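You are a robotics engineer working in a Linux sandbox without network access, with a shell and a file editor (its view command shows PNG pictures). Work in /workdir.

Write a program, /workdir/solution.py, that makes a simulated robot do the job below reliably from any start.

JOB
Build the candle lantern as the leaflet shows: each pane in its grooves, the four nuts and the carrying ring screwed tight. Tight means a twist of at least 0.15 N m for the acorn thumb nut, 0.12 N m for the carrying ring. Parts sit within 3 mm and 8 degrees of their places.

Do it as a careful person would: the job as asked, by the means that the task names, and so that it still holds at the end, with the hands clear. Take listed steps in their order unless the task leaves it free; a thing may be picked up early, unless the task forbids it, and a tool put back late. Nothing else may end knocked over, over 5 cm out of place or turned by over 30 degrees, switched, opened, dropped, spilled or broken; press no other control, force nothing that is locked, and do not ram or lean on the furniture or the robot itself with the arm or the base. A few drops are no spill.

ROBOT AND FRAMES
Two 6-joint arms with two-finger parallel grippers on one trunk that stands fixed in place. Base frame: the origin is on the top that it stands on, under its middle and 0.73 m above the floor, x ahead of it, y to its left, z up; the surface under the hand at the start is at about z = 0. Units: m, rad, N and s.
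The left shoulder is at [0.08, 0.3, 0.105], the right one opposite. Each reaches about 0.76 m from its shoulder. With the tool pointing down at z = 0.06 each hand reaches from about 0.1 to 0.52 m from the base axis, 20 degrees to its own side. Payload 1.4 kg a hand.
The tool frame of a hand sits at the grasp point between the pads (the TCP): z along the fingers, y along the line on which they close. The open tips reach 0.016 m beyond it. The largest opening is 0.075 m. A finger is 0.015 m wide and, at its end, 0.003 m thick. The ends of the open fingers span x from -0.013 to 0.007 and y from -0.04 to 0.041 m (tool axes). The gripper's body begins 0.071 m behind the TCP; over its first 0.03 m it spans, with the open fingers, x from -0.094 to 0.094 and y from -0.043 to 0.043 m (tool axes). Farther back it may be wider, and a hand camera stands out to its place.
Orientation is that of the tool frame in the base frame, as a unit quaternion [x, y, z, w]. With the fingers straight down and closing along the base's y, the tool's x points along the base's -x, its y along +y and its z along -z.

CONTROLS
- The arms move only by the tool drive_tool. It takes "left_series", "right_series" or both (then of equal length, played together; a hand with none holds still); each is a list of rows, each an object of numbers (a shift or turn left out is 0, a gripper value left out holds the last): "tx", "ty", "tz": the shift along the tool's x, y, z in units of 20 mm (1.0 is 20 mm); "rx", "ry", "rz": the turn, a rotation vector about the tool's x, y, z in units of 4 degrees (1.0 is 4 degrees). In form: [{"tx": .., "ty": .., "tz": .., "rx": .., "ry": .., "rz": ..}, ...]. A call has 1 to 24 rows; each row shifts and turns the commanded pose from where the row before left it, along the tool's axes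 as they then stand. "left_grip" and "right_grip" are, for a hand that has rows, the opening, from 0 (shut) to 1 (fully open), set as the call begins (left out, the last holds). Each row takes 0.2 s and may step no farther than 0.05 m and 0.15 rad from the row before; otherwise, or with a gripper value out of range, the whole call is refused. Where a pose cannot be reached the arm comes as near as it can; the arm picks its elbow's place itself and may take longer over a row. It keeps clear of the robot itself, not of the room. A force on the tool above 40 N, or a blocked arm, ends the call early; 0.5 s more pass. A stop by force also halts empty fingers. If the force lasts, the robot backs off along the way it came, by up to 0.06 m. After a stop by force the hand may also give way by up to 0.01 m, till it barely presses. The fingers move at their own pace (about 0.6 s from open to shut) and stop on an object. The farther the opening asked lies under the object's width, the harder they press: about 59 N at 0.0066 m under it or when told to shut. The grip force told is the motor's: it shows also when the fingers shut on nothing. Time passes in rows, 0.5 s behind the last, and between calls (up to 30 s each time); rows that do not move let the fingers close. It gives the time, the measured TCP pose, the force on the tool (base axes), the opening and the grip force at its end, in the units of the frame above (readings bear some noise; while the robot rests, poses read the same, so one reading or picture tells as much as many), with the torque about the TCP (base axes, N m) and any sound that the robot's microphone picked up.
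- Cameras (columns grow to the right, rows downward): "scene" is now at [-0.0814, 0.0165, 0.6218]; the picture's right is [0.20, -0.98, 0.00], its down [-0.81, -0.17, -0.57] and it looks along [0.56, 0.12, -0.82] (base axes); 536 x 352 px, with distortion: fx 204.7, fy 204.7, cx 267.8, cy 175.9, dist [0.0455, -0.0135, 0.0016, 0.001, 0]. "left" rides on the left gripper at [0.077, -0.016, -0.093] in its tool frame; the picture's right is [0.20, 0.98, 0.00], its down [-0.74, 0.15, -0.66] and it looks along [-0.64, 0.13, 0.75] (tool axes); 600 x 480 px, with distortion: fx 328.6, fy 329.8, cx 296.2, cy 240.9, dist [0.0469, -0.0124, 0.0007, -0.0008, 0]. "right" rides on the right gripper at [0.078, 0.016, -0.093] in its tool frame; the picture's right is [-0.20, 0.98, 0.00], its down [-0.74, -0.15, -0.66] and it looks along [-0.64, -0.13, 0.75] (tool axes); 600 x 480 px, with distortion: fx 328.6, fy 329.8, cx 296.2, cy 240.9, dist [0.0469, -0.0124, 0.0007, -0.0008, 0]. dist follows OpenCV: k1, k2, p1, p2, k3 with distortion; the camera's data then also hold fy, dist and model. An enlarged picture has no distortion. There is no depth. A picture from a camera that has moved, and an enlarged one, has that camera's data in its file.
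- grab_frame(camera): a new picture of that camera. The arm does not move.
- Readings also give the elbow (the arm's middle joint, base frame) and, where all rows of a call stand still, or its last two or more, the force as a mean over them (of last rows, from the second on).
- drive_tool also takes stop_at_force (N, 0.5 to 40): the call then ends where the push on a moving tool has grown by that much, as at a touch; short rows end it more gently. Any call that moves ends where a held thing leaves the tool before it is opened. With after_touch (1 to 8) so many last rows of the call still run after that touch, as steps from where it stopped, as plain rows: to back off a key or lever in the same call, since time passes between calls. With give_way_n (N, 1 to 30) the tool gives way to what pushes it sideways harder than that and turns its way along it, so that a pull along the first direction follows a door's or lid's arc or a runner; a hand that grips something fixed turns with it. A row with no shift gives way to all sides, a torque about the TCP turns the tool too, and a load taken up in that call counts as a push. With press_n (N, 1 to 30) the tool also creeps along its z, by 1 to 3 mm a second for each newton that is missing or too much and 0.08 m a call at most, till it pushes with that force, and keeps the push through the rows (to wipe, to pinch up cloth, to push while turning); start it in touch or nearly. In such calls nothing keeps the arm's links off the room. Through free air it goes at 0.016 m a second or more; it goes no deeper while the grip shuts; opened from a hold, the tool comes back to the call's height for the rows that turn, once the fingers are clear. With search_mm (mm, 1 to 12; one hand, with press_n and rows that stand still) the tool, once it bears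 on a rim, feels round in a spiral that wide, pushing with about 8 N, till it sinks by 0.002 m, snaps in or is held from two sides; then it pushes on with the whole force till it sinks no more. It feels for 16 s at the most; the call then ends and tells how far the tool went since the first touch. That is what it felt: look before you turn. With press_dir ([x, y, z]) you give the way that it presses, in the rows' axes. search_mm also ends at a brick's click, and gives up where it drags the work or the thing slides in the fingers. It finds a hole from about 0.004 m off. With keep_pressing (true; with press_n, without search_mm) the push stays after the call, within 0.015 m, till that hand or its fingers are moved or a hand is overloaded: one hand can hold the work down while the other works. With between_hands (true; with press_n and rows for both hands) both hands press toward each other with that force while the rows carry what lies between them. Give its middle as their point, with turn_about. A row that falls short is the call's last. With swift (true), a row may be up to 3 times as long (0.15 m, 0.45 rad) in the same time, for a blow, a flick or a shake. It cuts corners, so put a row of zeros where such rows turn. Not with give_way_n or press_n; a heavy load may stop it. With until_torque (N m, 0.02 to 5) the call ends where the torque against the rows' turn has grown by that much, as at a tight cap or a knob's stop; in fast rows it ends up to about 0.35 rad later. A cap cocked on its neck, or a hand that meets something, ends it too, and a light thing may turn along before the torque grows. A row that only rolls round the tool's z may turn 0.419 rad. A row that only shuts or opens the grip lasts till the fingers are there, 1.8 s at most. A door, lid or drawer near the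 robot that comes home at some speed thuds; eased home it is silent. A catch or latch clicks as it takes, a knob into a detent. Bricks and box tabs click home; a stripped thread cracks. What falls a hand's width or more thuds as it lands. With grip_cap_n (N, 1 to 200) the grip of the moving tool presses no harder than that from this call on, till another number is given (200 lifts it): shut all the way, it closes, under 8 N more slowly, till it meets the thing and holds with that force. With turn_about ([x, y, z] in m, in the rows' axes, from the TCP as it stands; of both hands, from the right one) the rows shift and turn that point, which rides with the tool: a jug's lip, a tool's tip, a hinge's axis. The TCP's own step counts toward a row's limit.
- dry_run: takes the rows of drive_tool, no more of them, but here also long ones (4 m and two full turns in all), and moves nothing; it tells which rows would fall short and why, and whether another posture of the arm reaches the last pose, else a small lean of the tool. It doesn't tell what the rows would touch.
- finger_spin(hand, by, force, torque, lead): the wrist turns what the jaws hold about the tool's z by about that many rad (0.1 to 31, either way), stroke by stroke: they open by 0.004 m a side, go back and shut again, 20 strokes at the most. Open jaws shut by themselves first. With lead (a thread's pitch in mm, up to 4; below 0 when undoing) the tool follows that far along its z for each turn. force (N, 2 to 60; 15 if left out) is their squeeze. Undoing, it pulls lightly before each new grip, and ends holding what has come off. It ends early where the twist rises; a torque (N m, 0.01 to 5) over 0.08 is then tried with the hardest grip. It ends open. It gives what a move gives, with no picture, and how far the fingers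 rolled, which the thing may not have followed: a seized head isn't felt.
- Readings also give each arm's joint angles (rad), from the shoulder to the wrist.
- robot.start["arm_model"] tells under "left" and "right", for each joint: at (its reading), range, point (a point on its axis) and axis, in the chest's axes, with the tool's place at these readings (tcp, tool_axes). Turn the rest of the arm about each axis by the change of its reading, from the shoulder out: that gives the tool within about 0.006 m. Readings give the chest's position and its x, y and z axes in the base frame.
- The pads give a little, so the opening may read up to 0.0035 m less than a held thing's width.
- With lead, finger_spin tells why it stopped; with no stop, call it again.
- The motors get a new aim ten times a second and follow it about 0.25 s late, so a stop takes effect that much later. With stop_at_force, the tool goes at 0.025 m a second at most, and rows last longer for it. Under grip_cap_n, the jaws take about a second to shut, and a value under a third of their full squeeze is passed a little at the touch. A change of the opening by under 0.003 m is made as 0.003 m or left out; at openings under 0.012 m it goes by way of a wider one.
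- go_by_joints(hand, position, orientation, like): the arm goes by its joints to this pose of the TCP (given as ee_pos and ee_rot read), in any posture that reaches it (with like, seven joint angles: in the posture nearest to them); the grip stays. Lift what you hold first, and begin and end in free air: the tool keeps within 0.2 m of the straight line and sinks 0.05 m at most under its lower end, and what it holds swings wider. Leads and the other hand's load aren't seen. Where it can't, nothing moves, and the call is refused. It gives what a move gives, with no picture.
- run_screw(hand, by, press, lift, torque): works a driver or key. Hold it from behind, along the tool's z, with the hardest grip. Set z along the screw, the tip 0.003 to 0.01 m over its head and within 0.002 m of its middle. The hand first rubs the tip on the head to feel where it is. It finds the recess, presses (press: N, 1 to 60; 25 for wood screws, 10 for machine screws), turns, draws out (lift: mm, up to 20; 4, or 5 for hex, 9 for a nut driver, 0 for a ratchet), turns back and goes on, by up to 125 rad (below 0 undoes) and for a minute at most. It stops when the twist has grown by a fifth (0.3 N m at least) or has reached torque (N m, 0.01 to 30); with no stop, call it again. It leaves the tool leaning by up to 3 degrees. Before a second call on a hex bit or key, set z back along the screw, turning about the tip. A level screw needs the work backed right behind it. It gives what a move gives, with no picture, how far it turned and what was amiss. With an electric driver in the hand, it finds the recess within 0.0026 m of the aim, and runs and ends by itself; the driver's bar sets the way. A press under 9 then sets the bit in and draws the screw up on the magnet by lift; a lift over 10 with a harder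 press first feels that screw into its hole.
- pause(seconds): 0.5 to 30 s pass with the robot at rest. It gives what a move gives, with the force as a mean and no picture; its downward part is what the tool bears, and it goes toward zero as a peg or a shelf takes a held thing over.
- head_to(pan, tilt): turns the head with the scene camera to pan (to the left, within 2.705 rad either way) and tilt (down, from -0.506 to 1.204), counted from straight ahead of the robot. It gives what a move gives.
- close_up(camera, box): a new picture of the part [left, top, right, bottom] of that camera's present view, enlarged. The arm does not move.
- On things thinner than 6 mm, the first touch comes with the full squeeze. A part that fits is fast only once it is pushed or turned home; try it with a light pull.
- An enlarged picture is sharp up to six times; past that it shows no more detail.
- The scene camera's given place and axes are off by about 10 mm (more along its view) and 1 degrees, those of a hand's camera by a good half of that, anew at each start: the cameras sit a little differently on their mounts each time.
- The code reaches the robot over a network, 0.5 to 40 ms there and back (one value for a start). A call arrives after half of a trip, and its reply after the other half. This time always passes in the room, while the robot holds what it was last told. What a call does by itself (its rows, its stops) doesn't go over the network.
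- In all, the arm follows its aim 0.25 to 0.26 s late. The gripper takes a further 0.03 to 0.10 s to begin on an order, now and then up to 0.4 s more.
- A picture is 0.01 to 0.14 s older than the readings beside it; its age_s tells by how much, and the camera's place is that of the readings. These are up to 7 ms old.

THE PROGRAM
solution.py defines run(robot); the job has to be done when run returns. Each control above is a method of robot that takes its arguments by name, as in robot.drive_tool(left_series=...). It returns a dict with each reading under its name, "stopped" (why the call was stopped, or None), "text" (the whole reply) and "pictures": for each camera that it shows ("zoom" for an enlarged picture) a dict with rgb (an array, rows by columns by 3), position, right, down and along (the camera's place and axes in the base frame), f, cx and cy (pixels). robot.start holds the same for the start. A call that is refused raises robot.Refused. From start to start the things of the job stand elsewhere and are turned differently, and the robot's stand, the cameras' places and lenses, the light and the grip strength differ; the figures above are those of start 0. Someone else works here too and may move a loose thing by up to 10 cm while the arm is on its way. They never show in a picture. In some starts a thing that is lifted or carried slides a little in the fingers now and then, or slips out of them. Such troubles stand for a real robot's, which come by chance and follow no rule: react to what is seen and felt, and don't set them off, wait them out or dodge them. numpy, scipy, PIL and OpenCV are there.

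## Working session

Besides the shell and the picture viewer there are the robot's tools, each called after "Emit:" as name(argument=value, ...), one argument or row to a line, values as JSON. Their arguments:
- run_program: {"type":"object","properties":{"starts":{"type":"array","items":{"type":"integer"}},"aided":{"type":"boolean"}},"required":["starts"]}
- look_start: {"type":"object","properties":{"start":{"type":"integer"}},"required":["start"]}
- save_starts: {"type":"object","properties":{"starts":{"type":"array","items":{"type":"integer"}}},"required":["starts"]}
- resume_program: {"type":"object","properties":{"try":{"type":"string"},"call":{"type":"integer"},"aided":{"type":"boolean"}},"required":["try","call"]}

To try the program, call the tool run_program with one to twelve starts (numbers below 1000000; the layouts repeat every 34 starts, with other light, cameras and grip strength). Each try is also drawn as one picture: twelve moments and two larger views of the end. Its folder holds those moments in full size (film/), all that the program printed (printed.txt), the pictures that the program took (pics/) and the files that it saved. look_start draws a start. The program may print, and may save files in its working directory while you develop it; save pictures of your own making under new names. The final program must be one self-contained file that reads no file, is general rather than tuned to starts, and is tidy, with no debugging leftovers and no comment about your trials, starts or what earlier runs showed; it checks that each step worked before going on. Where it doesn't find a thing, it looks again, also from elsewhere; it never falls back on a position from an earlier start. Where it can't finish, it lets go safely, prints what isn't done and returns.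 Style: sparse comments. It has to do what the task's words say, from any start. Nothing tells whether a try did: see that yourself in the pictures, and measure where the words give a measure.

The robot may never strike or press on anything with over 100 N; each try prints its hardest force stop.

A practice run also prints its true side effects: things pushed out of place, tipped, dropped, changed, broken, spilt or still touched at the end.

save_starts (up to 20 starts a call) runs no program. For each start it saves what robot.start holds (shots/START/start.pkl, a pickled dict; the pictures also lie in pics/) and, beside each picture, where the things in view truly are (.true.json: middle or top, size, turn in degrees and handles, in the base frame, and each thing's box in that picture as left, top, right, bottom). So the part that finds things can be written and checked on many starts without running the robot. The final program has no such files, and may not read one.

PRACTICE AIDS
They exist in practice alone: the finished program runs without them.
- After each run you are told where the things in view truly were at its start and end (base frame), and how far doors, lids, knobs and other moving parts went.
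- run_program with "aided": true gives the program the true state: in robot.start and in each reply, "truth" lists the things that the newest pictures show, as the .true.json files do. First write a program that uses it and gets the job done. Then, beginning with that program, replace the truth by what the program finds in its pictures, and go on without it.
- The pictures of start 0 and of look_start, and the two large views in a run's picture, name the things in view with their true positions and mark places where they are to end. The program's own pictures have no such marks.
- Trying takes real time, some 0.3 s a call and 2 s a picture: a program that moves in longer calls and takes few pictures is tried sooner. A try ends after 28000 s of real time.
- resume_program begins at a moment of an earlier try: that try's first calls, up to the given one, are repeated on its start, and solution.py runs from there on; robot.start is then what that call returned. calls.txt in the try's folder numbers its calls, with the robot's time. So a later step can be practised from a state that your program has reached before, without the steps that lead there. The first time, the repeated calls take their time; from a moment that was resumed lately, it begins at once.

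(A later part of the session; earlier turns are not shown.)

```bash
cd /workdir && cat src/00*.py src/10_geom.py src/20_shapes.py
```

```text
"""Builds the candle lantern: socket, candle, posts, panes, roof, nuts, ring.

Every part has a shape model whose outline is fitted to the pictures. The arms
are calibrated against the lantern base, and each part is lined up by sight
before it is lowered into its place.
"""
import functools
import itertools
import os

os.environ.setdefault("OMP_NUM_THREADS", "1")
os.environ.setdefault("OPENBLAS_NUM_THREADS", "1")

import cv2
import numpy as np
from scipy.spatial import ConvexHull
from scipy.spatial.distance import cdist
from scipy.spatial.transform import Rotation

cv2.setNumThreads(1)
PI = np.pi
DEG = PI / 180
MM = 0.001
X, Y, Z = 0, 1, 2


class Trouble(Exception):
    """A step did not work out."""


# ---------------------------------------------------------------- geometry

def turn(axis, angle):
    angle = np.asarray(angle, float)
    T = np.zeros(angle.shape + (4, 4))
    i, j = (axis + 1) % 3, (axis + 2) % 3
    T[..., axis, axis] = T[..., 3, 3] = 1
    T[..., i, i] = T[..., j, j] = np.cos(angle)
    T[..., j, i] = np.sin(angle)
    T[..., i, j] = -T[..., j, i]
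    return T


def shift(x=0.0, y=0.0, z=0.0):
    v = np.stack(np.broadcast_arrays(x, y, z), -1)
    T = np.tile(np.eye(4), v.shape[:-1] + (1, 1))
    T[..., :3, 3] = v
    return T


def inv(T):
    out = np.zeros_like(T)
    out[..., :3, :3] = np.swapaxes(T[..., :3, :3], -1, -2)
    out[..., :3, 3:] = -out[..., :3, :3] @ T[..., :3, 3:]
    out[..., 3, 3] = 1
    return out


def apply(T, points):
    return np.asarray(points) @ np.swapaxes(T[..., :3, :3], -1, -2) + (T[..., None, :3, 3] if T.ndim > 2 else T[:3, 3])


def from_twist(x):
    x = np.asarray(x, float)
    T = shift(x[..., 0], x[..., 1], x[..., 2])
    T[..., :3, :3] = Rotation.from_rotvec(x[..., 3:].reshape(-1, 3)).as_matrix().reshape(x.shape[:-1] + (3, 3))
    return T


def to_twist(T):
    turns = Rotation.from_matrix(T[..., :3, :3].reshape(-1, 3, 3)).as_rotvec()
    return np.concatenate([T[..., :3, 3], turns.reshape(T.shape[:-2] + (3,))], -1)


def between(A, B, t):
    """Poses on the straight way from A to B."""
    return A @ from_twist(np.multiply.outer(t, to_twist(inv(A) @ B)))


def flat(x, y, yaw=0.0, z=0.0):
    return shift(x, y, z) @ turn(Z, yaw)


def yaw_of(T):
    return np.arctan2(T[..., 1, 0], T[..., 0, 0])


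def lean_of(T):
    return np.arccos(np.clip(T[..., 2, 2], -1, 1))


def wrap(angle, period=2 * PI):
    return (angle + period / 2) % period - period / 2


def norm(v):
    return np.sqrt(np.sum(np.square(v), -1))


def unit(v):
    return v / (norm(v)[..., None] + 1e-12)


def grid(*axes):
    return [a.ravel() for a in np.meshgrid(*axes, indexing="ij")]


def degrees(first, last, step):
    return np.arange(first, last + step / 2, step) * DEG


def spread(x, y, z, rx, ry, rz):
    """Standard deviations of a pose, given in mm and degrees."""
    return np.array([x * MM, y * MM, z * MM, rx * DEG, ry * DEG, rz * DEG])


def tool(heading, tilt):
    """Fingers tilted from straight down toward the heading, closing level."""
    return turn(Z, heading) @ turn(Y, PI - np.asarray(tilt))


class Frame:
    def __init__(self, name, T=None, parent=None, shape=None):
        self.name, self.parent, self.shape = name, parent, shape
        self.T = np.eye(4) if T is None else T

    @property
    def pose(self):
        return self.T if self.parent is None else self.parent.pose @ self.T

    def put(self, pose):
        self.T = pose if self.parent is None else inv(self.parent.pose) @ pose

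    def attach(self, parent):
        pose = self.pose
        self.parent = parent
        self.put(pose)

    def under(self, frame):
        return self is frame or (self.parent is not None and self.parent.under(frame))
# ------------------------------------------------------------------ shapes

NOTHING, DARK, BRASS, COPPER, STEEL, SILVER, WAX, AMBER, WOOD = range(9)
MAX_PLANES = 14
FAR = 0.025

ROD_AT, ROD_TOP, FLOOR, RIM = 0.052, 0.157, 0.018, 0.022
POST_HALF, POST_LENGTH = 0.01, 0.125
PANE_HALF, PANE_HEIGHT = 0.0465, 0.123
ROOF_PLATE, ROOF_CAP, STUD_TOP = 0.0025, 0.0605, 0.073
CUP_FLOOR, CUP_TOP, PEG_TOP = 0.02, 0.036, 0.028
HOOP_AT, HOOP_RADIUS, HOOP_HALF = 0.036, 0.021, 0.004
RACK_SLOT = 0.006
CORNERS = [flat(0, 0, k * PI / 2) @ shift(-ROD_AT, -ROD_AT) for k in range(4)]
SIDES = [flat(0, 0, k * PI / 2) @ shift(0, -ROD_AT) for k in range(4)]


class Shape:
    """Convex solids, the edges that can form their outline, and surface points."""

    def __init__(self, spacing=0.004):
        self.spacing = spacing
        self.edges = np.zeros((0, 13))
        self.cones = []
        self.planes = np.zeros((0, MAX_PLANES, 4))
        self.stuff = np.zeros(0, int)
        self.hulls = []
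        self.cloud = np.zeros((0, 3))

    def solid(self, corners, stuff, outline=True, cloud=True):
        corners = np.asarray(corners, float)
        hull = ConvexHull(corners)
        planes = hull.equations[np.unique(hull.equations.round(5) + 0.0, axis=0, return_index=True)[1]]
        self.planes = np.r_[self.planes, [planes[np.arange(MAX_PLANES) % len(planes)]]]
        self.stuff = np.r_[self.stuff, stuff]
        self.hulls.append(corners)
        for i, j in zip(*np.nonzero(hull.neighbors > np.arange(len(hull.simplices))[:, None])):
            n1, n2 = hull.equations[i, :3], hull.equations[hull.neighbors[i, j], :3]
            if outline and n1 @ n2 < 0.999:
                self.line(*corners[np.delete(hull.simplices[i], j)], n1, n2, stuff)
        for a, b, c in corners[hull.simplices] if cloud else ():
            a, b, c = min(((a, b, c), (b, c, a), (c, a, b)), key=lambda p: -norm(p[1] - p[2]))
            s, t = grid(*(np.linspace(0, 1, int(norm(p - a) / 0.011) + 2) for p in (b, c)))
            self.cloud = np.r_[self.cloud, (a + np.outer(s, b - a) + np.outer(t, c - a))[s + t < 1.001]]
        self.cloud = np.unique(self.cloud.round(4), axis=0)
        return self

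    def box(self, xs, ys, zs, stuff, **options):
        return self.solid(list(itertools.product(xs, ys, zs)), stuff, **options)

    def line(self, a, b, n1, n2, stuff):
        count = max(2, int(norm(b - a) / self.spacing))
        t = (np.arange(count) + 0.5) / count
        rest = np.tile(np.r_[unit(b - a), n1, n2, stuff], (count, 1))
        self.edges = np.r_[self.edges, np.c_[a + np.outer(t, b - a), rest]]

    def lathe(self, profile, stuff, T=np.eye(4), outline=True, hollow=False):
        """A turned body; the profile is (radius, height) in mm, with the material on its left."""
        p = np.array(profile, float) * MM
        step = np.diff(p, axis=0)
        normal = unit(np.c_[step[:, 1], -step[:, 0]])

        def circle(r, z, count):
            a = 2 * PI * np.arange(count) / count
            return np.c_[r * np.cos(a), r * np.sin(a), np.full(count, z)]

        for (r0, z0), (r1, z1), n in zip(p, p[1:], normal):
            if z1 > z0 and not hollow:
                self.solid(apply(T, np.r_[circle(r0, z0, 12), circle(r1, z1, 12)]), stuff, False, False)
            if z1 > z0 and outline:
                self.cones.append((T, r0, z0, r1, z1, n, stuff))
            for t in np.linspace(0, 1, int(np.hypot(r1 - r0, z1 - z0) / 0.008) + 2)[1:]:
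                r = r0 + t * (r1 - r0)
                self.cloud = np.r_[self.cloud, apply(T, circle(r, z0 + t * (z1 - z0), int(r * 700) + 3))]
        for (r, z), n1, n2 in zip(p[1:], normal, normal[1:]):
            if outline and n1[0] * n2[1] - n1[1] * n2[0] > 0:
                count = max(12, int(2 * PI * r / self.spacing))
                parts = [np.cross([0, 0, 1], circle(1, 0, count)), circle(*n1, count), circle(*n2, count)]
                rows = [apply(T, circle(r, z, count))] + [v @ T[:3, :3].T for v in parts] + [np.full(count, stuff)]
                self.edges = np.r_[self.edges, np.column_stack(rows)]
        return self

    def outline(self, eye):
        """Rows of point, tangent, outward direction and material, as seen from the eye."""
        e = self.edges
        facing = [np.sum((eye - e[:, :3]) * e[:, k:k + 3], 1) > 0 for k in (6, 9)]
        e = e[facing[0] != facing[1]]
        rows = [np.c_[e[:, :6], e[:, 6:9] + e[:, 9:12], e[:, 12]]]
        for T, r0, z0, r1, z1, n, stuff in self.cones:
            x, y, z = T[:3, :3].T @ (eye - T[:3, 3])
            cosine = (n[0] * r0 + n[1] * (z0 - z)) / (n[0] * np.hypot(x, y) + 1e-9)
            count = int(np.hypot(r1 - r0, z1 - z0) / self.spacing + 0.6)
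            if abs(cosine) < 1 and count:
                t = np.tile((np.arange(count) + 0.5) / count, 2)
                a = np.arctan2(y, x) + np.repeat([-1, 1], count) * np.arccos(cosine)
                r, c, s, one = r0 + t * (r1 - r0), np.cos(a), np.sin(a), np.ones(2 * count)
                along = unit(np.c_[(r1 - r0) * c, (r1 - r0) * s, (z1 - z0) * one])
                out = np.c_[n[0] * c, n[0] * s, n[1] * one]
                point = apply(T, np.c_[r * c, r * s, z0 + t * (z1 - z0)])
                rows.append(np.c_[point, along @ T[:3, :3].T, out @ T[:3, :3].T, stuff * one])
        return np.vstack(rows)

    def corners(self):
        points = np.vstack(self.hulls)
        return points[ConvexHull(points).vertices]

    def field(self):
        low, high = self.corners.min(0) - FAR - 0.003, self.corners.max(0) + FAR + 0.003
        cell = (np.prod(high - low) / 4e5) ** (1 / 3)
        x, y, z = np.meshgrid(*(np.arange(a, b + cell, cell, np.float32) for a, b in zip(low, high)),
                              indexing="ij", sparse=True)
        values = FAR
        for planes in self.planes.astype(np.float32):
            heights = (a * x + b * y + (c * z + d) for a, b, c, d in np.unique(planes, axis=0))
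            values = np.minimum(values, functools.reduce(np.maximum, heights))
        return low, cell, values.astype(np.float16)

    def distance(self, points):
        low, cell, values = self.field
        index = np.clip(np.rint((points - low) / cell).astype(np.int32), 0, np.array(values.shape, np.int32) - 1)
        return values[index[..., 0], index[..., 1], index[..., 2]].astype(float)

    def nearest(self, poses, points):
        """For each pose of the shape, its distance from the points, up to FAR."""
        centre = (self.corners.min(0) + self.corners.max(0)) / 2
        radius = norm(self.corners - centre).max() + FAR
        out = np.full(len(poses), FAR)
        for first in range(0, len(poses), 150):
            T = poses[first:first + 150]
            centres = T[:, :3, :3] @ centre + T[:, :3, 3]
            near = points[np.all((points > centres.min(0) - radius) & (points < centres.max(0) + radius), 1)]
            i, j = np.nonzero(cdist(centres, near, "sqeuclidean") < radius ** 2)
            if len(i):
                local = np.einsum("kji,kj->ki", T[i, :3, :3], near[j] - T[i, :3, 3])
                starts = np.flatnonzero(np.diff(i, prepend=-1))
                out[first + i[starts]] = np.minimum.reduceat(self.distance(local), starts)
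        return out


def base_shape():
    s = Shape(0.005).box((-0.0658, 0.0658), (-0.0658, 0.0658), (0.01, RIM), DARK)
    s.lathe([(4, 18), (4, 26), (2.8, 28), (0, 28)], DARK, outline=False)
    for T in CORNERS:
        s.spacing = 0.008
        s.lathe([(2.75, 18), (2.75, 144)], STEEL, T)
        s.spacing = 0.002
        s.lathe([(2.95, 144), (2.95, 155.8), (1.75, 157), (0, 157)], SILVER, T)
    return s


def roof_shape():
    s = Shape().box((-0.066, 0.066), (-0.066, 0.066), (0, ROOF_PLATE), COPPER)
    s.lathe([(49, 2.5), (17.2, 36), (17.2, 57.5), (20, 57.5), (20, 60.5), (0, 60.5)], COPPER)
    s.spacing = 0.002
    return s.lathe([(2.8, 60.5), (2.8, 72), (1.8, 73), (0, 73)], SILVER)


def ring_shape():
    s = Shape(0.002).lathe([(0, 0), (13, 0), (13, 12), (7, 18), (0, 18)], DARK)
    hoop = shift(z=HOOP_AT) @ turn(X, PI / 2)
    s.lathe([(18, -4), (21, -4), (21, 4), (15.5, 4), (15.5, -4), (18, -4)], DARK, hoop, hollow=True)
    for k in range(8):
        corners = [(r * np.cos(a), r * np.sin(a), z) for r in (0.016, 0.021) for a in (k * PI / 4, (k + 1) * PI / 4)
                   for z in (-HOOP_HALF, HOOP_HALF)]
        s.solid(apply(hoop, corners), DARK, False, False)
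    return s


def finger_shape(side):
    """The pad lies at y = 0. Each level gives z, the x of the two edges and the thickness."""
    levels = np.array([(16, 4.8, -5.8, 2.3), (14, 5.7, -7.8, 2.6), (6, 5.9, -15.3, 3.9), (-12, 6.1, -28.6, 6.8),
                       (-24, 6.3, -36.6, 11.4), (-55, 6.3, -90, 28), (-71, 6.3, -95, 28)]) * MM
    s = Shape(0.0015)
    for pair in zip(levels, levels[1:]):
        s.solid([(x, side * (y + 0.00033), z) for z, *xs, thick in pair for x in xs for y in (0, thick)], DARK)
    z, lengthwise = s.edges[:, 2], abs(s.edges[:, 5]) > 0.3
    s.edges = s.edges[(lengthwise | (z > 0.0159)) & (z > -0.023)]
    return s


def plain(*boxes):
    s = Shape()
    for box in boxes:
        s.box(*(np.array(box).reshape(3, 2) * MM), DARK, outline=False)
    return s


def strut(s, a, b, half):
    corners = [np.add(end, d) for end in (a, b) for d in itertools.product((-half, half), repeat=3)]
    return s.solid(corners, DARK, outline=False)


def hand_shape(side):
    s = plain((-94, 7, -43, 43, -90, -71), (-94, -70, -20, 20, -110, -90))
    s.lathe([(30, -196), (30, -90)], DARK, shift(-0.044), outline=False)
    camera = 0.083, -0.017 * side, -0.104
    return strut(strut(s, camera, camera, 0.016), (-0.02, 0, -0.118), (0.07, -0.015 * side, -0.108), 0.005)


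FINGERS = {side: finger_shape(side) for side in (1, -1)}
HANDS = {side: hand_shape(side) for side in (1, -1)}
ARM_LINKS = {1: plain((-32, 32, -38, 38, -32, 298)),
             2: plain((-90, -30, -36, 36, -20, 277), (-60, 34, -48, 48, -34, 34)),
             3: plain((-35, 35, -40, 40, -35, 40), (-90, 40, -35, 35, 40, 108))}
PEDESTAL = plain((-45, 50, -48, 48, -105, 35))
MAST = strut(Shape(), (-0.012, 0, 0.01), (-0.13, 0, 0.62), 0.04)
SHAPES = {
    "base": base_shape(),
    "socket": Shape(0.002).lathe([(0, 0), (13.1, 0), (13.1, 7), (9, 9), (9, 16), (27.2, 16), (27.2, 19), (21.4, 19),
                                  (21.4, 36), (0, 36)], BRASS),
    "candle": Shape(0.003).lathe([(0, 0), (16.7, 0), (17.6, 1), (17.6, 63), (16.7, 64), (0, 64)], WAX)
    .lathe([(1, 64), (1, 72)], DARK, outline=False),
    "post": Shape(0.003).box((-POST_HALF, POST_HALF), (-POST_HALF, POST_HALF), (0, POST_LENGTH), DARK),
    "pane": Shape().box((-PANE_HALF, PANE_HALF), (-0.0015, 0.0015), (0, PANE_HEIGHT), AMBER),
    "rack": Shape(0.006).box((-0.06, 0.06), (-0.085, 0.085), (0, 0.03), WOOD),
    "roof": roof_shape(),
    "nut": Shape(0.0012).lathe([(0, 0), (9.05, 0), (9.05, 5), (11.05, 7), (11.05, 19.3), (6.1, 26), (2.5, 28.7),
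                                (0, 29)], BRASS),
    "ring": ring_shape(),
}cat: 'src/00*.py': No such file or directory
```

```bash
cd /workdir && cat src/30_vision.py src/35_kin.py
```

```text
# ------------------------------------------------------------------ vision

# Which way brightness and warmth change when leaving a material for the background.
CONTRAST = np.zeros((9, 3))
CONTRAST[DARK] = 1, 0, 0
CONTRAST[[BRASS, COPPER, AMBER]] = 0, -1, 0
CONTRAST[[STEEL, SILVER]] = 0, 1, 0


class View:
    """A picture and the frame of the camera that took it."""

    def __init__(self, picture, frame):
        self.frame, self.rgb = frame, picture["rgb"]
        self.size = np.array(self.rgb.shape[1::-1])
        self.f = np.array([picture["f"], picture.get("fy", picture["f"])])
        self.centre = np.array([picture["cx"], picture["cy"]])
        self.dist = np.array(picture.get("dist", np.zeros(5)), float)
        self.told = shift(*picture["position"])
        axes = np.column_stack([picture[k] for k in ("right", "down", "along")])
        self.told[:3, :3] = Rotation.from_matrix(axes).as_matrix()
        r, g, b = np.moveaxis(cv2.GaussianBlur(self.rgb.astype(np.float32) ** 2, (0, 0), 0.7), 2, 0)
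        self.tones = np.dstack([(r + g + b) / 3, r - b, (r + b) / 2 - g])

    def pixel(self, local):
        p = local[..., :2] / np.maximum(local[..., 2:], 1e-3)
        k1, k2, p1, p2, _ = self.dist
        x, y = p[..., 0], p[..., 1]
        r2 = np.minimum(x * x + y * y, 3)
        scale = 1 + k1 * r2 + k2 * r2 * r2
        return np.stack([x * scale + 2 * p1 * x * y + p2 * (r2 + 2 * x * x),
                         y * scale + 2 * p2 * x * y + p1 * (r2 + 2 * y * y)], -1) * self.f + self.centre

    def project(self, points):
        return self.pixel(apply(inv(self.frame.pose), points))

    def inside(self, uv, border=3):
        return np.all((uv > border) & (uv < self.size - 1 - border), -1)

    def on_level(self, uv, z):
        """Where the rays through these pixels meet the height z."""
        matrix = np.array([[self.f[0], 0, self.centre[0]], [0, self.f[1], self.centre[1]], [0, 0, 1]])
        p = cv2.undistortPoints(np.asarray(uv, float).reshape(-1, 1, 2), matrix, self.dist)[:, 0]
        T = self.frame.pose
        ray = np.c_[p, np.ones(len(p))] @ T[:3, :3].T
        return T[:3, 3] + ray * ((z - T[2, 3]) / np.minimum(ray[:, 2], -1e-3))[:, None]

    def sample(self, uv, image=None):
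        image = self.tones if image is None else image
        rows = uv.reshape(-1, uv.shape[-2], 2).astype(np.float32)
        parts = [cv2.remap(image, rows[k:k + 30000], None, cv2.INTER_LINEAR, borderMode=cv2.BORDER_REPLICATE)
                 for k in range(0, len(rows), 30000)]
        return np.concatenate(parts).reshape(uv.shape[:-1] + image.shape[2:])


class Solids:
    """The convex solids of some frames, for casting rays."""

    def __init__(self, frames, wider=()):
        planes, stuff = [np.zeros((0, MAX_PLANES, 4))], [np.zeros(0, int)]
        for f in frames:
            planes.append(f.shape.planes @ inv(f.pose) - [0, 0, 0, 0.0015 * (f in wider)])
            stuff.append(f.shape.stuff)
        self.planes, self.stuff = np.concatenate(planes).astype(np.float32), np.concatenate(stuff)
        self.planes, self.stuff = self.planes[self.stuff != AMBER], self.stuff[self.stuff != AMBER]

    def cast(self, eye, points):
        """Distance to the first solid on each ray through the points, and its material."""
        if not len(self.planes) or not len(points):
            return np.full(len(points), np.inf), np.zeros(len(points), int)
        planes = self.planes.transpose(1, 0, 2)
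        height = (planes[..., :3] @ eye.astype(np.float32) + planes[..., 3])[..., None]
        slope = planes[..., :3] @ unit(points - eye).T.astype(np.float32)
        slope[slope == 0] = 1e-9
        t = -height / slope
        enter, leave = np.where(slope < 0, t, -1).max(0), np.where(slope > 0, t, 9).min(0)
        enter = np.where((enter < leave) & (enter > 0.02), enter, np.inf)
        first = enter.min(0)
        return first, np.where(np.isfinite(first), self.stuff[enter.argmin(0)], NOTHING)


def visible_outline(body, eye, solids, margin=0.0012):
    """The body's outline rows that nothing hides, with the contrast that each should show."""
    T = body.pose
    rows = body.shape.outline(apply(inv(T), eye))
    points = apply(T, rows[:, :3])
    across = unit(np.cross(rows[:, 3:6] @ T[:3, :3].T, points - eye))
    across *= np.sign(np.sum(across * (rows[:, 6:9] @ T[:3, :3].T), 1))[:, None]
    depth, stuff = norm(points - eye), rows[:, 9].astype(int)
    inner, front = solids.cast(eye, points - 0.3 * margin * across)
    outer, behind = solids.cast(eye, points + margin * across)
    free = ((inner > depth - 0.001) | ((front == stuff) & (inner > depth - 0.012))) & (outer > depth - 0.001)
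    contrast = np.where((behind == DARK)[:, None], [-1, 0, 0], CONTRAST[stuff])
    contrast[(behind > DARK) & (stuff != DARK)] = 0
    keep = free & (behind != stuff)
    return rows[keep], contrast[keep]


class Trace:
    """The outline of one body in one view, and where the picture shows it."""

    def __init__(self, view, body, solids):
        self.view, self.body = view, body
        self.rows, self.contrast = visible_outline(body, view.frame.pose[:3, 3], solids)
        self.project()
        keep = view.inside(self.uv, 4) & (self.depth > 0.03)
        self.rows, self.contrast = self.rows[keep], self.contrast[keep]
        self.project()

    def project(self):
        view, T = self.view, self.body.pose
        self.points = apply(T, self.rows[:, :3])
        camera = view.frame.pose
        local = apply(inv(camera), self.points)
        R = camera[:3, :3].T @ T[:3, :3]
        self.uv, self.depth = view.pixel(local), local[:, 2]
        self.along = unit(view.pixel(local + 1e-4 * self.rows[:, 3:6] @ R.T) - self.uv)
        self.across = self.along[:, ::-1] * [-1, 1]
        outward = view.pixel(local + 1e-4 * self.rows[:, 6:9] @ R.T) - self.uv
        self.across *= np.where(np.sum(self.across * outward, 1) < 0, -1, 1)[:, None]
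        n = self.across * view.f / np.maximum(local[:, 2:], 1e-3)
        self.slope = np.c_[n, -np.sum(n * local[:, :2], 1) / np.maximum(self.depth, 1e-3)] @ camera[:3, :3].T
        self.sigma = np.hypot(0.4, 0.12 * MM * norm(self.slope))

    def jacobian(self, frames):
        """Pixels across the outline for each twist of each frame."""
        blocks = []
        for f in frames:
            T = f.pose
            a = self.slope @ T[:3, :3] * (self.body.under(f) - self.view.frame.under(f))
            blocks.append(np.c_[a, np.cross(apply(inv(T), self.points), a)])
        return np.hstack(blocks)

    def strength(self, offsets, one_edge=False):
        """Edge strength from 0 to 1 at these evenly spaced offsets across the outline."""
        step = offsets[..., 1:2] - offsets[..., :1]
        reach = np.maximum(0.9, step)[..., None] * self.across[:, None]
        uv = self.uv[:, None] + offsets[..., None] * self.across[:, None]
        side = (1 + self.sigma)[:, None, None] * self.along[:, None]
        outer, inner = (sum(self.view.sample(uv + k * side + r) for k in (-1, 0, 1)) / 3 for r in (reach, -reach))
        change, mean = outer - inner, (outer + inner) / 2
        if one_edge:
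            mean = mean.mean(1, keepdims=True)
        level = mean[..., :1] + 900
        change[..., 1:] = 70 / level * (change[..., 1:] - change[..., :1] * mean[..., 1:] / level)
        change[..., :1] *= 8 / level ** 0.75
        size = norm(change) * np.where(np.sum(change * self.contrast[:, None], 2) < 0, 0.2, 1)
        return size ** 2 / (size ** 2 + 14 ** 2), size

    def match(self, middle, width):
        """Finds the nearest strong edge within width sigmas of the middle."""
        t = np.linspace(-1, 1, 2 * int(2.5 * width) + 3)
        offsets = np.reshape(middle, (-1, 1)) + (width + 1) * self.sigma[:, None] * t
        sure, size = self.strength(offsets, one_edge=True)
        peak = (size[:, 1:-1] >= size[:, :-2]) & (size[:, 1:-1] > size[:, 2:])
        k = np.argmax(peak * size[:, 1:-1] * np.exp(-1.2 * t[1:-1] ** 2), 1)
        i = np.arange(len(k))
        a, b, c = (size[i, k + j] for j in range(3))
        fine = np.clip(0.5 * (a - c) / np.minimum(a - 2 * b + c, -1e-6), -0.5, 0.5)
        offset = offsets[i, k + 1] + fine * (offsets[:, 1] - offsets[:, 0])
        self.found = self.uv + offset[:, None] * self.across
        self.sure = sure[i, k + 1] * peak[i, k]

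    def miss(self):
        return np.sum((self.found - self.uv) * self.across, 1) / self.sigma

    def weight(self, width):
        share = min(1, 30 / max(1, self.sure.sum()))
        return share * self.sure / (1 + (self.miss() / width) ** 2) ** 2

    def agreement(self):
        return (self.sure > 0.3) & (abs(self.miss()) < 2.5)


def rough_offsets(traces, frames, sigmas):
    """Searches the uncertain poses for the one whose outline lies best on the picture's edges."""
    J = np.vstack([t.jacobian(frames) for t in traces]) * sigmas
    U, S, _ = np.linalg.svd(J, full_matrices=False)
    modes = (U * S)[:, :6]
    reach = min(3 * np.percentile(norm(modes), 80) + 3, 150)
    offsets = np.linspace(-reach, reach, int(min(2 * reach, 100)) + 1)
    step = offsets[1] - offsets[0]
    table = np.vstack([t.strength(np.tile(offsets, (len(t.uv), 1)))[0] for t in traces]).astype(np.float32)
    table -= 0.7 * cv2.blur(table, (15, 1))
    rng = np.random.default_rng(0)
    use = rng.permutation(len(table))[:160]
    best, scale = np.zeros((1, modes.shape[1])), 1.1
    for count, keep in ((900, 10), (60, 6), (70, 4), (70, 2), (90, 1)):
        x = (best[:, None] + scale * rng.normal(size=(len(best), count, modes.shape[1]))).reshape(-1, modes.shape[1])
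        x = np.r_[best, x]
        blur = max(0.6, 0.2 * scale * np.median(norm(modes)) / step)
        smooth = np.pad(cv2.GaussianBlur(table[use], (0, 1), blur), ((0, 0), (1, 1)))
        index = np.clip(np.rint((x @ modes[use].T + reach) / step) + 1, 0, len(offsets) + 1).astype(int)
        score = smooth[np.arange(len(use)), index].mean(1)
        score -= 0.012 * abs(score.max()) * np.sum(x * x, 1)
        best, scale = x[np.argsort(-score)[:keep]], scale * 0.42
    return np.split(modes @ best[0], np.cumsum([len(t.uv) for t in traces])[:-1])


class Fit:
    """Moves the free frames so that the bodies' outlines match the views.

    groups: lists of bodies that are searched for together; free: {frame: standard deviations}.
    """

    def __init__(self, views, groups, free, others=(), search=True):
        self.frames = list(free)
        self.sigmas = np.concatenate([free[f] for f in self.frames])
        self.before = [f.T for f in self.frames]
        bodies = [b for g in groups for b in g]
        blockers = [f for f in others if f not in bodies]
        self.x = np.zeros(len(self.sigmas))
        self.covariance = np.diag(self.sigmas ** 2)
        for round_, width in enumerate((4, 4, 3, 2.5, 2.5)):
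            if round_ in (0, 2):
                solids = Solids(bodies + blockers, blockers)
                self.traces = [t for t in (Trace(v, b, solids) for v in views for b in bodies) if len(t.uv) > 3]
            middles = {}
            if search and round_ == 0:
                for view, group in itertools.product(views, groups):
                    some = [t for t in self.traces if t.view is view and t.body in group]
                    if sum(len(t.uv) for t in some) > 12:
                        middles.update(zip(some, rough_offsets(some, self.frames, self.sigmas)))
            for t in self.traces:
                t.match(middles.get(t, 0), width)
            for tolerance in (30, 8, 3) if middles else (width, 2):
                self.solve(tolerance)

    def solve(self, tolerance):
        A, b = np.eye(len(self.x)), -self.x
        for t in self.traces:
            J = t.jacobian(self.frames) * self.sigmas / t.sigma[:, None]
            weighted = J.T * t.weight(tolerance)
            A, b = A + weighted @ J, b + weighted @ t.miss()
        self.x = self.x + np.linalg.solve(A, b)
        self.covariance = np.linalg.inv(A) * np.outer(self.sigmas, self.sigmas)
        for f, T, twist in zip(self.frames, self.before, (self.x * self.sigmas).reshape(-1, 6)):
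            f.T = T @ from_twist(twist)
        for t in self.traces:
            t.project()

    def undo(self):
        for f, T in zip(self.frames, self.before):
            f.T = T

    def quality(self, *bodies, view=None):
        """The share of the expected outline that the pictures show."""
        hits = [t.agreement() for t in self.traces if t.body in bodies and view in (None, t.view)]
        return sum(h.sum() for h in hits) / (sum(map(len, hits)) + 4)

    def information(self, view, *bodies):
        """What the view tells about the pose of its camera relative to the bodies."""
        A = np.zeros((6, 6))
        for t in self.traces:
            if t.view is view and t.body in bodies:
                J = t.jacobian([view.frame]) / t.sigma[:, None]
                A += J.T * t.weight(2) @ J
        return A
# -------------------------------------------------------------- kinematics

JOINT_AXES = Z, Y, Y, Y, X, Z
LINKS = shift(0.02), shift(z=0.2641), shift(-0.06, 0, 0.245), shift(z=0.0741), np.eye(4), shift(0.044, 0, 0.1662)
SHOULDER = {side: shift(0.06, 0.3 * side, 0.105) for side in (1, -1)}
LIMITS = {side: np.array([sorted((-3.019 * side, 2.583 * side)), (-1.536, 2.059), (0.035, 3.054), (-1.536, 1.536),
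                          (-1.536, 1.536), (-2.059, 2.059)]).T for side in (1, -1)}


def chain(side, q):
    """The frames of the six joints and of the tool."""
    T, frames = SHOULDER[side], []
    for k, (axis, link) in enumerate(zip(JOINT_AXES, LINKS)):
        frames.append(T @ turn(axis, q[..., k]))
        T = frames[-1] @ link
    return frames + [T]


def joints_for(side, T):
    """Joint angles for tool poses; a pose beyond reach gets a stretched elbow."""
    wrist = (T @ inv(LINKS[5]))[..., :3, 3] - SHOULDER[side][:3, 3]
    q1 = np.arctan2(wrist[..., 1], wrist[..., 0])
    M = turn(Z, -q1) @ T
    pitch = (np.arctan2(M[..., 0, 2], M[..., 2, 2]) + 1) % (2 * PI) - 1
    out = np.hypot(wrist[..., 0], wrist[..., 1]) - 0.02 - 0.0741 * np.sin(pitch)
    up = wrist[..., 2] - 0.0741 * np.cos(pitch)
    a, b = 0.2641, np.hypot(0.06, 0.245)
    bend = np.arccos(np.clip((out ** 2 + up ** 2 - a * a - b * b) / (2 * a * b), -1, 1))
    q2 = np.arctan2(out, up) - np.arctan2(b * np.sin(bend), a + b * np.cos(bend))
    q3 = bend + np.arctan2(0.06, 0.245)
    return np.stack([q1, q2, q3, pitch - q2 - q3, -np.arcsin(np.clip(M[..., 1, 2], -1, 1)),
                     np.arctan2(M[..., 1, 0], M[..., 1, 1])], -1)


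def slack(side, q):
    """How far the joints are from their limits and the elbow from being stretched."""
    low, high = LIMITS[side]
    return np.minimum(np.minimum(q - low, high - q).min(-1), q[..., 2] - 0.6)
```

```bash
cd /workdir && cat src/40_arm.py src/60_bench.py
```

```text
# -------------------------------------------------------------------- arms

OPEN = 0.075
ROW_KEYS, ROW_UNITS = ("tx", "ty", "tz", "rx", "ry", "rz"), spread(20, 20, 20, 4, 4, 4)
# Standard deviations of joint offsets, joint give under weight, the shoulder's place and the camera's mount.
ARM_ERRORS = np.r_[DEG * np.array([0.7, 0.7, 0.7, 2.5, 2.5, 2.5]),
                   0, 0.002, 0.003, 0.012, 0.02, 0, spread(2, 2, 1.5, 0.4, 0.6, 0.3), spread(3.5, 3.5, 7, 0.5, 0.5, 0.5)]
MASSES = (1, 0.9, (0, 0, 0.13)), (2, 0.9, (-0.05, 0, 0.13)), (3, 0.75, (0, 0, 0.07)), (5, 0.7, (0, 0, 0.07))


class Dropped(Trouble):
    """The held part has left the fingers."""


class Camera:
    def __init__(self, robot, name, frame):
        self.robot, self.name, self.frame = robot, name, frame
        self.whole = View(robot.start["pictures"][name], frame)
        self.told = self.whole.told

    def sees(self, points, border=3):
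        local = apply(inv(self.frame.pose), points)
        return (local[..., 2] > 0.03) & self.whole.inside(self.whole.pixel(local), border)

    def take(self, box=None):
        if box is None:
            picture = self.robot.grab_frame(camera=self.name)["pictures"][self.name]
        else:
            picture = self.robot.close_up(camera=self.name, box=[int(b) for b in box])["pictures"]["zoom"]
        view = View(picture, self.frame)
        self.told = view.told
        return view

    def look(self, points=None):
        """A picture, enlarged as far as these points allow."""
        seen = () if points is None else points[self.sees(points, -20)]
        if len(seen) < 2:
            return self.take()
        uv, size = self.whole.project(seen), self.whole.size
        share = max(((np.ptp(uv, axis=0) * 1.1 + 16) / size).max(), 1 / 6)
        if share > 0.8:
            return self.take()
        corner = np.clip((uv.min(0) + uv.max(0) - share * size) / 2, 0, size * (1 - share))
        return self.take(np.r_[corner, corner + share * size])


class Arm:
    """One arm. Poses are true ones as far as known; joint angles are those of the motors."""

    def __init__(self, robot, name, side):
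        self.robot, self.name, self.side = robot, name, side
        self.errors = np.zeros(len(ARM_ERRORS))
        self.hand = Frame(name + " hand", shape=HANDS[side])
        self.fingers = [Frame("finger", parent=self.hand, shape=FINGERS[s]) for s in (1, -1)]
        self.links = [Frame("link", shape=shape) for shape in ARM_LINKS.values()]
        self.pedestal = Frame("pedestal", SHOULDER[side], shape=PEDESTAL)
        self.bodies = [self.hand, *self.fingers, *self.links]
        self.grasp = Frame("grasp", parent=self.hand)
        self.camera = Camera(robot, name, Frame(name + " camera", parent=self.hand))
        self.load = None
        self.fix = np.eye(4)
        self.read(robot.start)
        self.mount = inv(chain(side, self.q)[-1]) @ self.camera.told
        self.camera.frame.T = self.mount
        self.aim, self.lag = self.q, np.zeros(6)

    def bend(self, q, errors):
        frames, torque = chain(self.side, q), np.zeros(np.shape(q))
        for link, mass, centre in MASSES:
            point = frames[link][..., :3, :3] @ centre + frames[link][..., :3, 3]
            for k in range(1, link + 1):
                lever, axis = point - frames[k][..., :3, 3], frames[k][..., :3, JOINT_AXES[k]]
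                torque[..., k] += 9.8 * mass * (lever[..., 0] * axis[..., 1] - lever[..., 1] * axis[..., 0])
        return errors[..., :6] + errors[..., 6:12] * torque

    def seat(self, errors):
        return SHOULDER[self.side] @ from_twist(errors[..., 12:18]) @ inv(SHOULDER[self.side])

    def frames(self, q, errors=None):
        errors = self.errors if errors is None else errors
        seat = self.seat(errors)
        return [seat @ T for T in chain(self.side, q + self.bend(q, errors))]

    def joints(self, poses):
        true = joints_for(self.side, inv(self.seat(self.errors)) @ poses)
        return true - self.bend(true - self.errors[:6], self.errors)

    def update(self, q):
        self.q = q
        frames = self.frames(q)
        self.hand.T = self.fix @ frames[-1]
        for link, k in zip(self.links, ARM_LINKS):
            link.T = frames[k]

    def read(self, reply):
        pose = shift(*reply[self.name + "_ee_pos"])
        pose[:3, :3] = Rotation.from_quat(reply[self.name + "_ee_rot"]).as_matrix()
        self.update(joints_for(self.side, pose))
        self.gap = reply[self.name + "_finger_gap"]
        self.force = np.array(reply[self.name + "_ft_force"])
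        self.torque = np.array(reply[self.name + "_ft_torque"])
        for finger, side in zip(self.fingers, (1, -1)):
            finger.T = shift(y=side * self.gap / 2)

    def look(self, points=None):
        view = self.camera.look(points)
        self.update(joints_for(self.side, view.told @ inv(self.mount)))
        return view

    def trust(self):
        """Keeps what a fit found for the hand's pose, until the arm travels on."""
        self.fix = self.hand.T @ inv(self.frames(self.q)[-1])

    def send(self, path, gap=None, **options):
        """Plays one row for each set of joint angles; tells whether the call was stopped."""
        for first in range(0, len(path), 24):
            part = path[first:first + 24]
            poses = chain(self.side, np.r_[[self.aim], part])[-1]
            steps = to_twist(inv(poses[:-1]) @ poses[1:]) / ROW_UNITS
            options[self.name + "_series"] = [dict(zip(ROW_KEYS, row.tolist())) for row in steps]
            if gap is not None:
                options[self.name + "_grip"] = float(np.clip(gap / OPEN, 0, 1))
            reply = self.robot.drive_tool(**options)
            self.read(reply)
            self.aim = part[-1]
            if reply["stopped"] or "out of reach" in reply["text"]:
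                self.aim = self.q
                return reply["stopped"] or "out of reach"
        return None

    def play(self, path, pace=1.0, **options):
        """Follows a dense joint path with a soft start and end."""
        path = np.r_[[self.aim], path]
        poses = chain(self.side, path)[-1]
        steps = to_twist(inv(poses[:-1]) @ poses[1:])
        length = np.max([norm(steps[:, :3]) / 0.045, norm(steps[:, 3:]) / 0.135, abs(np.diff(path, axis=0)).max(1) / 0.2], 0)
        length = np.r_[0, np.cumsum(length / pace + 1e-9)]
        count = int(length[-1] + min(1.5, 2 * length[-1])) + 1
        share = np.minimum(1, (np.minimum(np.arange(count), np.arange(count)[::-1]) + 1) / 2.6)
        while share.max() / share.sum() * length[-1] > 1:
            share = np.insert(share, len(share) // 2, 1)
        at = np.cumsum(share) / share.sum() * length[-1]
        return self.send(np.column_stack([np.interp(at, length, column) for column in path.T]), **options)

    def follow(self, poses, pace=0.3, **options):
        return self.play(self.joints(inv(self.fix) @ poses) + self.lag, pace, **options)

    def glide(self, goal, pace=0.3, **options):
        """Moves the tool straight to the goal."""
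        start = self.fix @ self.frames(self.aim - self.lag)[-1]
        return self.follow(between(start, goal, np.linspace(0, 1, 21)[1:]), pace, **options)

    def settle(self, goal, within=0.0006, tries=4):
        """Makes up for friction and sag in free air."""
        q = self.joints(inv(self.fix) @ goal)
        for _ in range(tries):
            miss = to_twist(inv(goal) @ self.hand.pose)
            if norm(miss[:3]) + 0.08 * norm(miss[3:]) < within:
                break
            self.lag = np.clip(self.aim - self.q, -0.06, 0.06)
            self.play([q + self.lag], 0.3)

    def grip(self, gap, force=200, rows=4):
        self.send(np.tile(self.aim, (rows, 1)), gap, grip_cap_n=force)

    def clearance(self, q, points, gap=None, load=None):
        """How far the arm keeps from the points, the table and itself; load is a shape and its pose in the hand."""
        frames = self.frames(q)
        hand, gap = frames[-1], self.gap if gap is None else gap
        ends = [(hand, self.hand.shape, 0.002)]
        ends += [(hand @ shift(y=side * gap / 2), FINGERS[side], 0) for side in (1, -1)]
        if load is not None:
            ends.append((hand @ load[1], load[0], 0))
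        with_pedestal = np.r_[points, apply(self.pedestal.pose, PEDESTAL.cloud)]
        room = [shape.nearest(frames[k], points) - 0.008 for k, shape in ARM_LINKS.items()]
        room = [np.min(room, 0) * FAR / (FAR - 0.008)]
        for T, shape, margin in ends:
            corners = apply(T, shape.corners)
            room += [shape.nearest(T, with_pedestal) - margin, corners[..., 2].min(1) - margin,
                     ARM_LINKS[1].distance(apply(inv(frames[1]), corners)).min(1)]
        room += [apply(frames[k], ARM_LINKS[k].corners)[..., 2].min(1) - 0.02 for k in (2, 3)]
        return np.min(room, 0)


class Calibration:
    """Finds the errors of the arms and of the scene camera from sightings of the base."""

    def __init__(self, arms, head, base):
        self.arms, self.head, self.base = arms, head, base
        self.sightings, self.mounts = [], []
        self.places = []
        self.head_error = np.zeros(6)
        self.base_moved()

    def base_moved(self):
        self.places.append(np.r_[self.base.T[:2, 3], yaw_of(self.base.T)])

    @staticmethod
    def weight(information, floor):
        return np.linalg.cholesky(np.linalg.inv(np.linalg.inv(information + np.eye(6)) + np.diag(floor ** 2))).T

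    def add_mount(self, arm, information):
        self.mounts.append((arm, arm.camera.frame.T, self.weight(information, spread(0.2, 0.2, 0.5, 0.1, 0.1, 0.1))))

    def add(self, arm, information):
        """Notes where a camera (the scene's without an arm) was fitted to be, relative to the base."""
        camera = arm.camera if arm else self.head
        self.sightings.append((arm, arm.q if arm else None, len(self.places) - 1, inv(self.base.pose) @ camera.frame.pose,
                               self.weight(information, spread(0.4, 0.4, 0.5, 0.08, 0.08, 0.08))))

    def split(self, x):
        n = len(ARM_ERRORS)
        return {arm: x[..., k * n:k * n + n] for k, arm in enumerate(self.arms)}, x[..., 2 * n:2 * n + 6], x[..., 2 * n + 6:]

    def misses(self, x):
        errors, head, places = self.split(x)
        bases = flat(places[:, 0::3], places[:, 1::3], places[:, 2::3])
        out = []
        for owner in (*self.arms, None):
            some = [s for s in self.sightings if s[0] is owner]
            if not some:
                continue
            _, q, place, seen, weight = map(np.array, zip(*some))
            if owner:
                e = errors[owner]
                camera = owner.frames(q, e[:, None])[-1] @ (owner.mount @ from_twist(e[:, 18:]))[:, None]
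            else:
                camera = (self.head.told @ from_twist(head))[:, None]
            out.append((weight @ to_twist(inv(bases[:, place] @ seen) @ camera)[..., None])[..., 0])
        for arm, seen, weight in self.mounts:
            out.append((to_twist(inv(seen) @ arm.mount @ from_twist(errors[arm][:, 18:])) @ weight.T)[:, None])
        return np.concatenate(out, 1)

    def solve(self):
        sigma = np.r_[ARM_ERRORS, ARM_ERRORS, spread(6, 6, 12, 0.8, 0.8, 0.8), np.tile([0.05, 0.05, 0.3], len(self.places))]
        x = np.concatenate([arm.errors for arm in self.arms] + [self.head_error] + self.places)
        mean = np.r_[np.zeros(len(x) - 3 * len(self.places)), np.ravel(self.places)]
        for tolerance in (100, 20, 5, 4):
            misses = self.misses(x + np.r_[np.zeros((1, len(x))), np.diag(sigma * 1e-3)])
            trust = 1 / np.sqrt(1 + np.sum(misses[0] ** 2, 1, keepdims=True) / tolerance ** 2)
            J = ((misses[1:] - misses[0]) * trust * 1e3).reshape(len(x), -1)
            gradient = J @ (misses[0] * trust).ravel() + (x - mean) / np.maximum(sigma, 1e-9)
            x = x - sigma * np.linalg.solve(J @ J.T + np.eye(len(x)), gradient)
        errors, self.head_error, places = self.split(x)
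        self.places = list(places.reshape(-1, 3))
        self.base.T = flat(*self.places[-1])
        self.head.frame.T = self.head.told @ from_twist(self.head_error)
        for arm in self.arms:
            arm.errors, arm.fix = errors[arm], np.eye(4)
            arm.camera.frame.T = arm.mount @ from_twist(arm.errors[18:])
            arm.update(arm.q)
        return norm(misses[0])
# ------------------------------------------------------------ moving about

PARKED = np.array([2.2, 0.3, 1.2, 0.9, 0, 0])
LEVERS = np.array([0.5, 0.5, 0.45, 0.28, 0.2, 0.12])
WORKSPACE = np.array(list(itertools.product((-0.08, 0.66), (-0.62, 0.62), (0, 0.1))))


def above(T, height):
    return shift(z=height) @ T


def sampled(corners, step=0.012):
    """Joint angles along a path with these corners, and how far along it each lies."""
    length = np.r_[0, np.cumsum(norm(np.diff(corners, axis=0) * LEVERS) + 1e-9)]
    at = np.union1d(np.arange(0, length[-1], step), length)
    return np.column_stack([np.interp(at, length, column) for column in np.transpose(corners)]), at


class Bench:
    """The robot and what it knows of the things around it."""

    def __init__(self, robot):
        self.robot = robot
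        self.left, self.right = self.arms = Arm(robot, "left", 1), Arm(robot, "right", -1)
        self.head = Camera(robot, "scene", Frame("scene camera"))
        self.mast = Frame("mast", shape=MAST)
        self.things = []
        self.rng = np.random.default_rng(1)

    def other(self, arm):
        return self.right if arm is self.left else self.left

    def bodies(self):
        return self.things + [self.mast] + [b for arm in self.arms for b in arm.bodies + [arm.pedestal]]

    def obstacles(self, arm, ignore=(), with_other=True):
        other = self.other(arm)
        frames = [f for f in self.things if f not in ignore and f is not arm.load] + [self.mast, other.pedestal]
        return np.vstack([apply(f.pose, f.shape.cloud) for f in frames + (other.bodies if with_other else [])])

    def route(self, arm, goal, gap):
        points = self.obstacles(arm)
        load = arm.load and (arm.load.shape, inv(arm.hand.pose) @ arm.load.pose)
        first, last = np.minimum(arm.clearance(np.array([arm.q, goal]), points, gap, load), FAR)
        count = 400
        share = np.sort(self.rng.uniform(-0.2, 1.2, (count, 2, 1)).clip(0, 1), 1)
        size = self.rng.uniform(0.1, 1, (count, 1, 1))
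        detour = size * ([0, -0.5, -0.5, 0.3, 0, 0] + 0.35 * self.rng.normal(size=(count, 1, 6)))
        vias = arm.q + share * (goal - arm.q) + detour * self.rng.uniform(0.6, 1.4, (count, 2, 6))
        vias = vias[(slack(arm.side, vias) > 0.03).all(1)]
        paths = [np.array([arm.q, goal])] + sorted((np.r_[[arm.q], v, [goal]] for v in vias), key=lambda p: sampled(p, 9)[1][-1])
        for corners in paths:
            path, at = sampled(corners)
            needed = np.min([0.7 * first + 0.12 * at, 0.7 * last + 0.12 * (at[-1] - at), 0.019 + 0 * at], 0) - 0.001
            if all((arm.clearance(path[k], points, gap, load) > needed[k]).all() for k in (slice(0, None, 6), slice(None))):
                return path
        return None

    def travel(self, arm, goal, gap=None):
        """Goes to these joint angles on a path that keeps clear of everything."""
        if norm((goal - arm.q) * LEVERS) < 0.002 and gap is None:
            return
        arm.fix = np.eye(4)
        arm.update(arm.q)
        width = max(arm.gap, gap or 0)
        path = self.route(arm, goal, width)
        if path is None and not self.is_parked(self.other(arm)) and not self.other(arm).load:
            self.park(self.other(arm))
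            path = self.route(arm, goal, width)
        if path is None:
            raise Trouble(f"the {arm.name} arm finds no free way")
        arm.lag = np.zeros(6)
        stopped = arm.play(path[1:], 0.7 if arm.load else 1.0, gap=gap)
        if stopped:
            raise Trouble(f"the {arm.name} arm was stopped on its way: {stopped}")

    @staticmethod
    def parking(arm):
        return PARKED * [arm.side, 1, 1, 1, 1, 1]

    def is_parked(self, arm):
        return abs(arm.q - self.parking(arm)).max() < 0.1

    def park(self, arm):
        if not self.is_parked(arm):
            self.travel(arm, self.parking(arm))

    def clear_the_view(self):
        """Leaves the start pose upward, before anything is known of the table."""
        for arm in self.arms:
            start = arm.hand.pose
            t = np.linspace(0, 1, 21)[1:]
            rising = above(start, 0.11 * t) @ turn(Y, -30 * DEG * np.clip(1.15 * t - 0.15, 0, 1))
            arm.play(np.r_[arm.joints(rising), sampled([arm.joints(rising[-1]), self.parking(arm)])[0]])
        self.robot.head_to(pan=0.0, tilt=1.05)
        self.head.frame.T = self.head.take().told

    def panorama(self, focal=600):
        """The table as the scene camera sees it, joined from enlarged pictures."""
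        whole = self.head.whole
        uv = np.clip(whole.project(WORKSPACE), 0, whole.size)
        low, high, tile = uv.min(0), uv.max(0), whole.size * whole.f[0] / focal * 1.1
        counts = np.ceil((high - low - 6) / (tile - 6)).astype(int)
        first = np.floor((low - whole.centre) / whole.f * focal)
        size = np.ceil((high - low) / whole.f * focal).astype(int)
        rgb = np.zeros((size[1], size[0], 3), np.uint8)
        for corner in itertools.product(*map(np.linspace, low, high - tile, counts)):
            view = self.head.take(np.r_[corner, corner + tile])
            scale = focal / view.f[0]
            matrix = np.c_[scale * np.eye(2), -scale * view.centre - first]
            cv2.warpAffine(view.rgb, matrix, size, rgb, cv2.INTER_LINEAR, cv2.BORDER_TRANSPARENT)
        axes = dict(zip(("right", "down", "along", "position"), view.told[:3].T))
        return View(dict(rgb=rgb, f=focal, cx=-first[0], cy=-first[1], **axes), self.head.frame)

    def vantages(self, arm, point, distances, count=2500):
        """Joint angles at which the hand camera sees the point past the fingertips."""
        offset = point - SHOULDER[arm.side][:3, 3]
        heading = np.arctan2(offset[1], offset[0]) + self.rng.uniform(-1.5, 1.5, count)
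        poses = tool(heading, self.rng.uniform(-0.2, 1.7, count)) @ turn(Z, self.rng.uniform(-0.9, 0.9, count))
        camera = poses @ arm.camera.frame.T
        ray = camera[:, :3, :3] @ unit(np.array([0, -0.33, 1]))
        poses[:, :3, 3] = point - ray * self.rng.uniform(*distances, (count, 1)) - camera[:, :3, 3]
        q = arm.joints(poses)
        return q[slack(arm.side, q) > 0.08]

    def find_mount(self, arm, view):
        fit = Fit([view], [arm.fingers], {arm.camera.frame: ARM_ERRORS[18:] * 1.3})
        if fit.quality(*arm.fingers) < 0.6:
            fit.undo()
            return False
        self.calibration.add_mount(arm, fit.information(view, *arm.fingers))
        return True

    def sight_base(self, arm, doubt):
        """Fits a picture of the base and adds it to the calibration."""
        points = apply(self.base.pose, self.base.shape.corners)
        view = arm.look(points) if arm else self.head.look(points)
        if arm:
            free = {arm.hand: doubt * spread(3, 3, 3, 0.8, 0.8, 0.8)}
        else:
            free = {self.head.frame: spread(6, 6, 12, 0.8, 0.8, 0.8)}
        fit = Fit([view], [[self.base]], free, self.bodies())
        good = fit.quality(self.base) > 0.55
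        log("sight", arm and arm.name, fit.quality(self.base), fit.x, fit=fit, keep=not good)
        if good:
            self.calibration.add(arm, fit.information(view, self.base))
        fit.undo()
        self.misses = self.calibration.solve()
        return good

    def calibrate(self, arm, wanted=8):
        q = self.vantages(arm, apply(self.base.pose, [0, 0, 0.05]), (0.24, 0.36))
        hands = arm.frames(q)[-1]
        eyes = (hands @ arm.camera.frame.T)[:, :3, 3]
        q = q[(eyes[:, 2] > 0.17) & (hands[:, 2, 3] > 0.19) & (hands[:, 0, 3] < 0.5)]
        q = q[arm.clearance(q, self.obstacles(arm) + [0, 0, 0.015]) > 0.022]
        chosen, seen = [q[np.argmin(norm(q - np.median(q, 0)))]], 0
        while len(chosen) < wanted + 3:
            chosen.append(q[np.argmax(cdist(q * [1.5, 1.3, 1, 1, 1.2, 0.7], np.multiply(chosen, [1.5, 1.3, 1, 1, 1.2, 0.7])).min(1))])
        spare, chosen = chosen[wanted:], chosen[:wanted]
        while seen < wanted and chosen:
            k = np.argmin(norm((np.array(chosen) - arm.q) * LEVERS)) if seen else 0
            self.travel(arm, chosen.pop(k))
            if self.sight_base(arm, (4, 2.5, 2, 1.5)[min(seen, 3)]):
                seen += 1
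            elif spare:
                chosen.append(spare.pop())
        if seen < 5:
            raise Trouble(f"the {arm.name} camera does not see the base")
```

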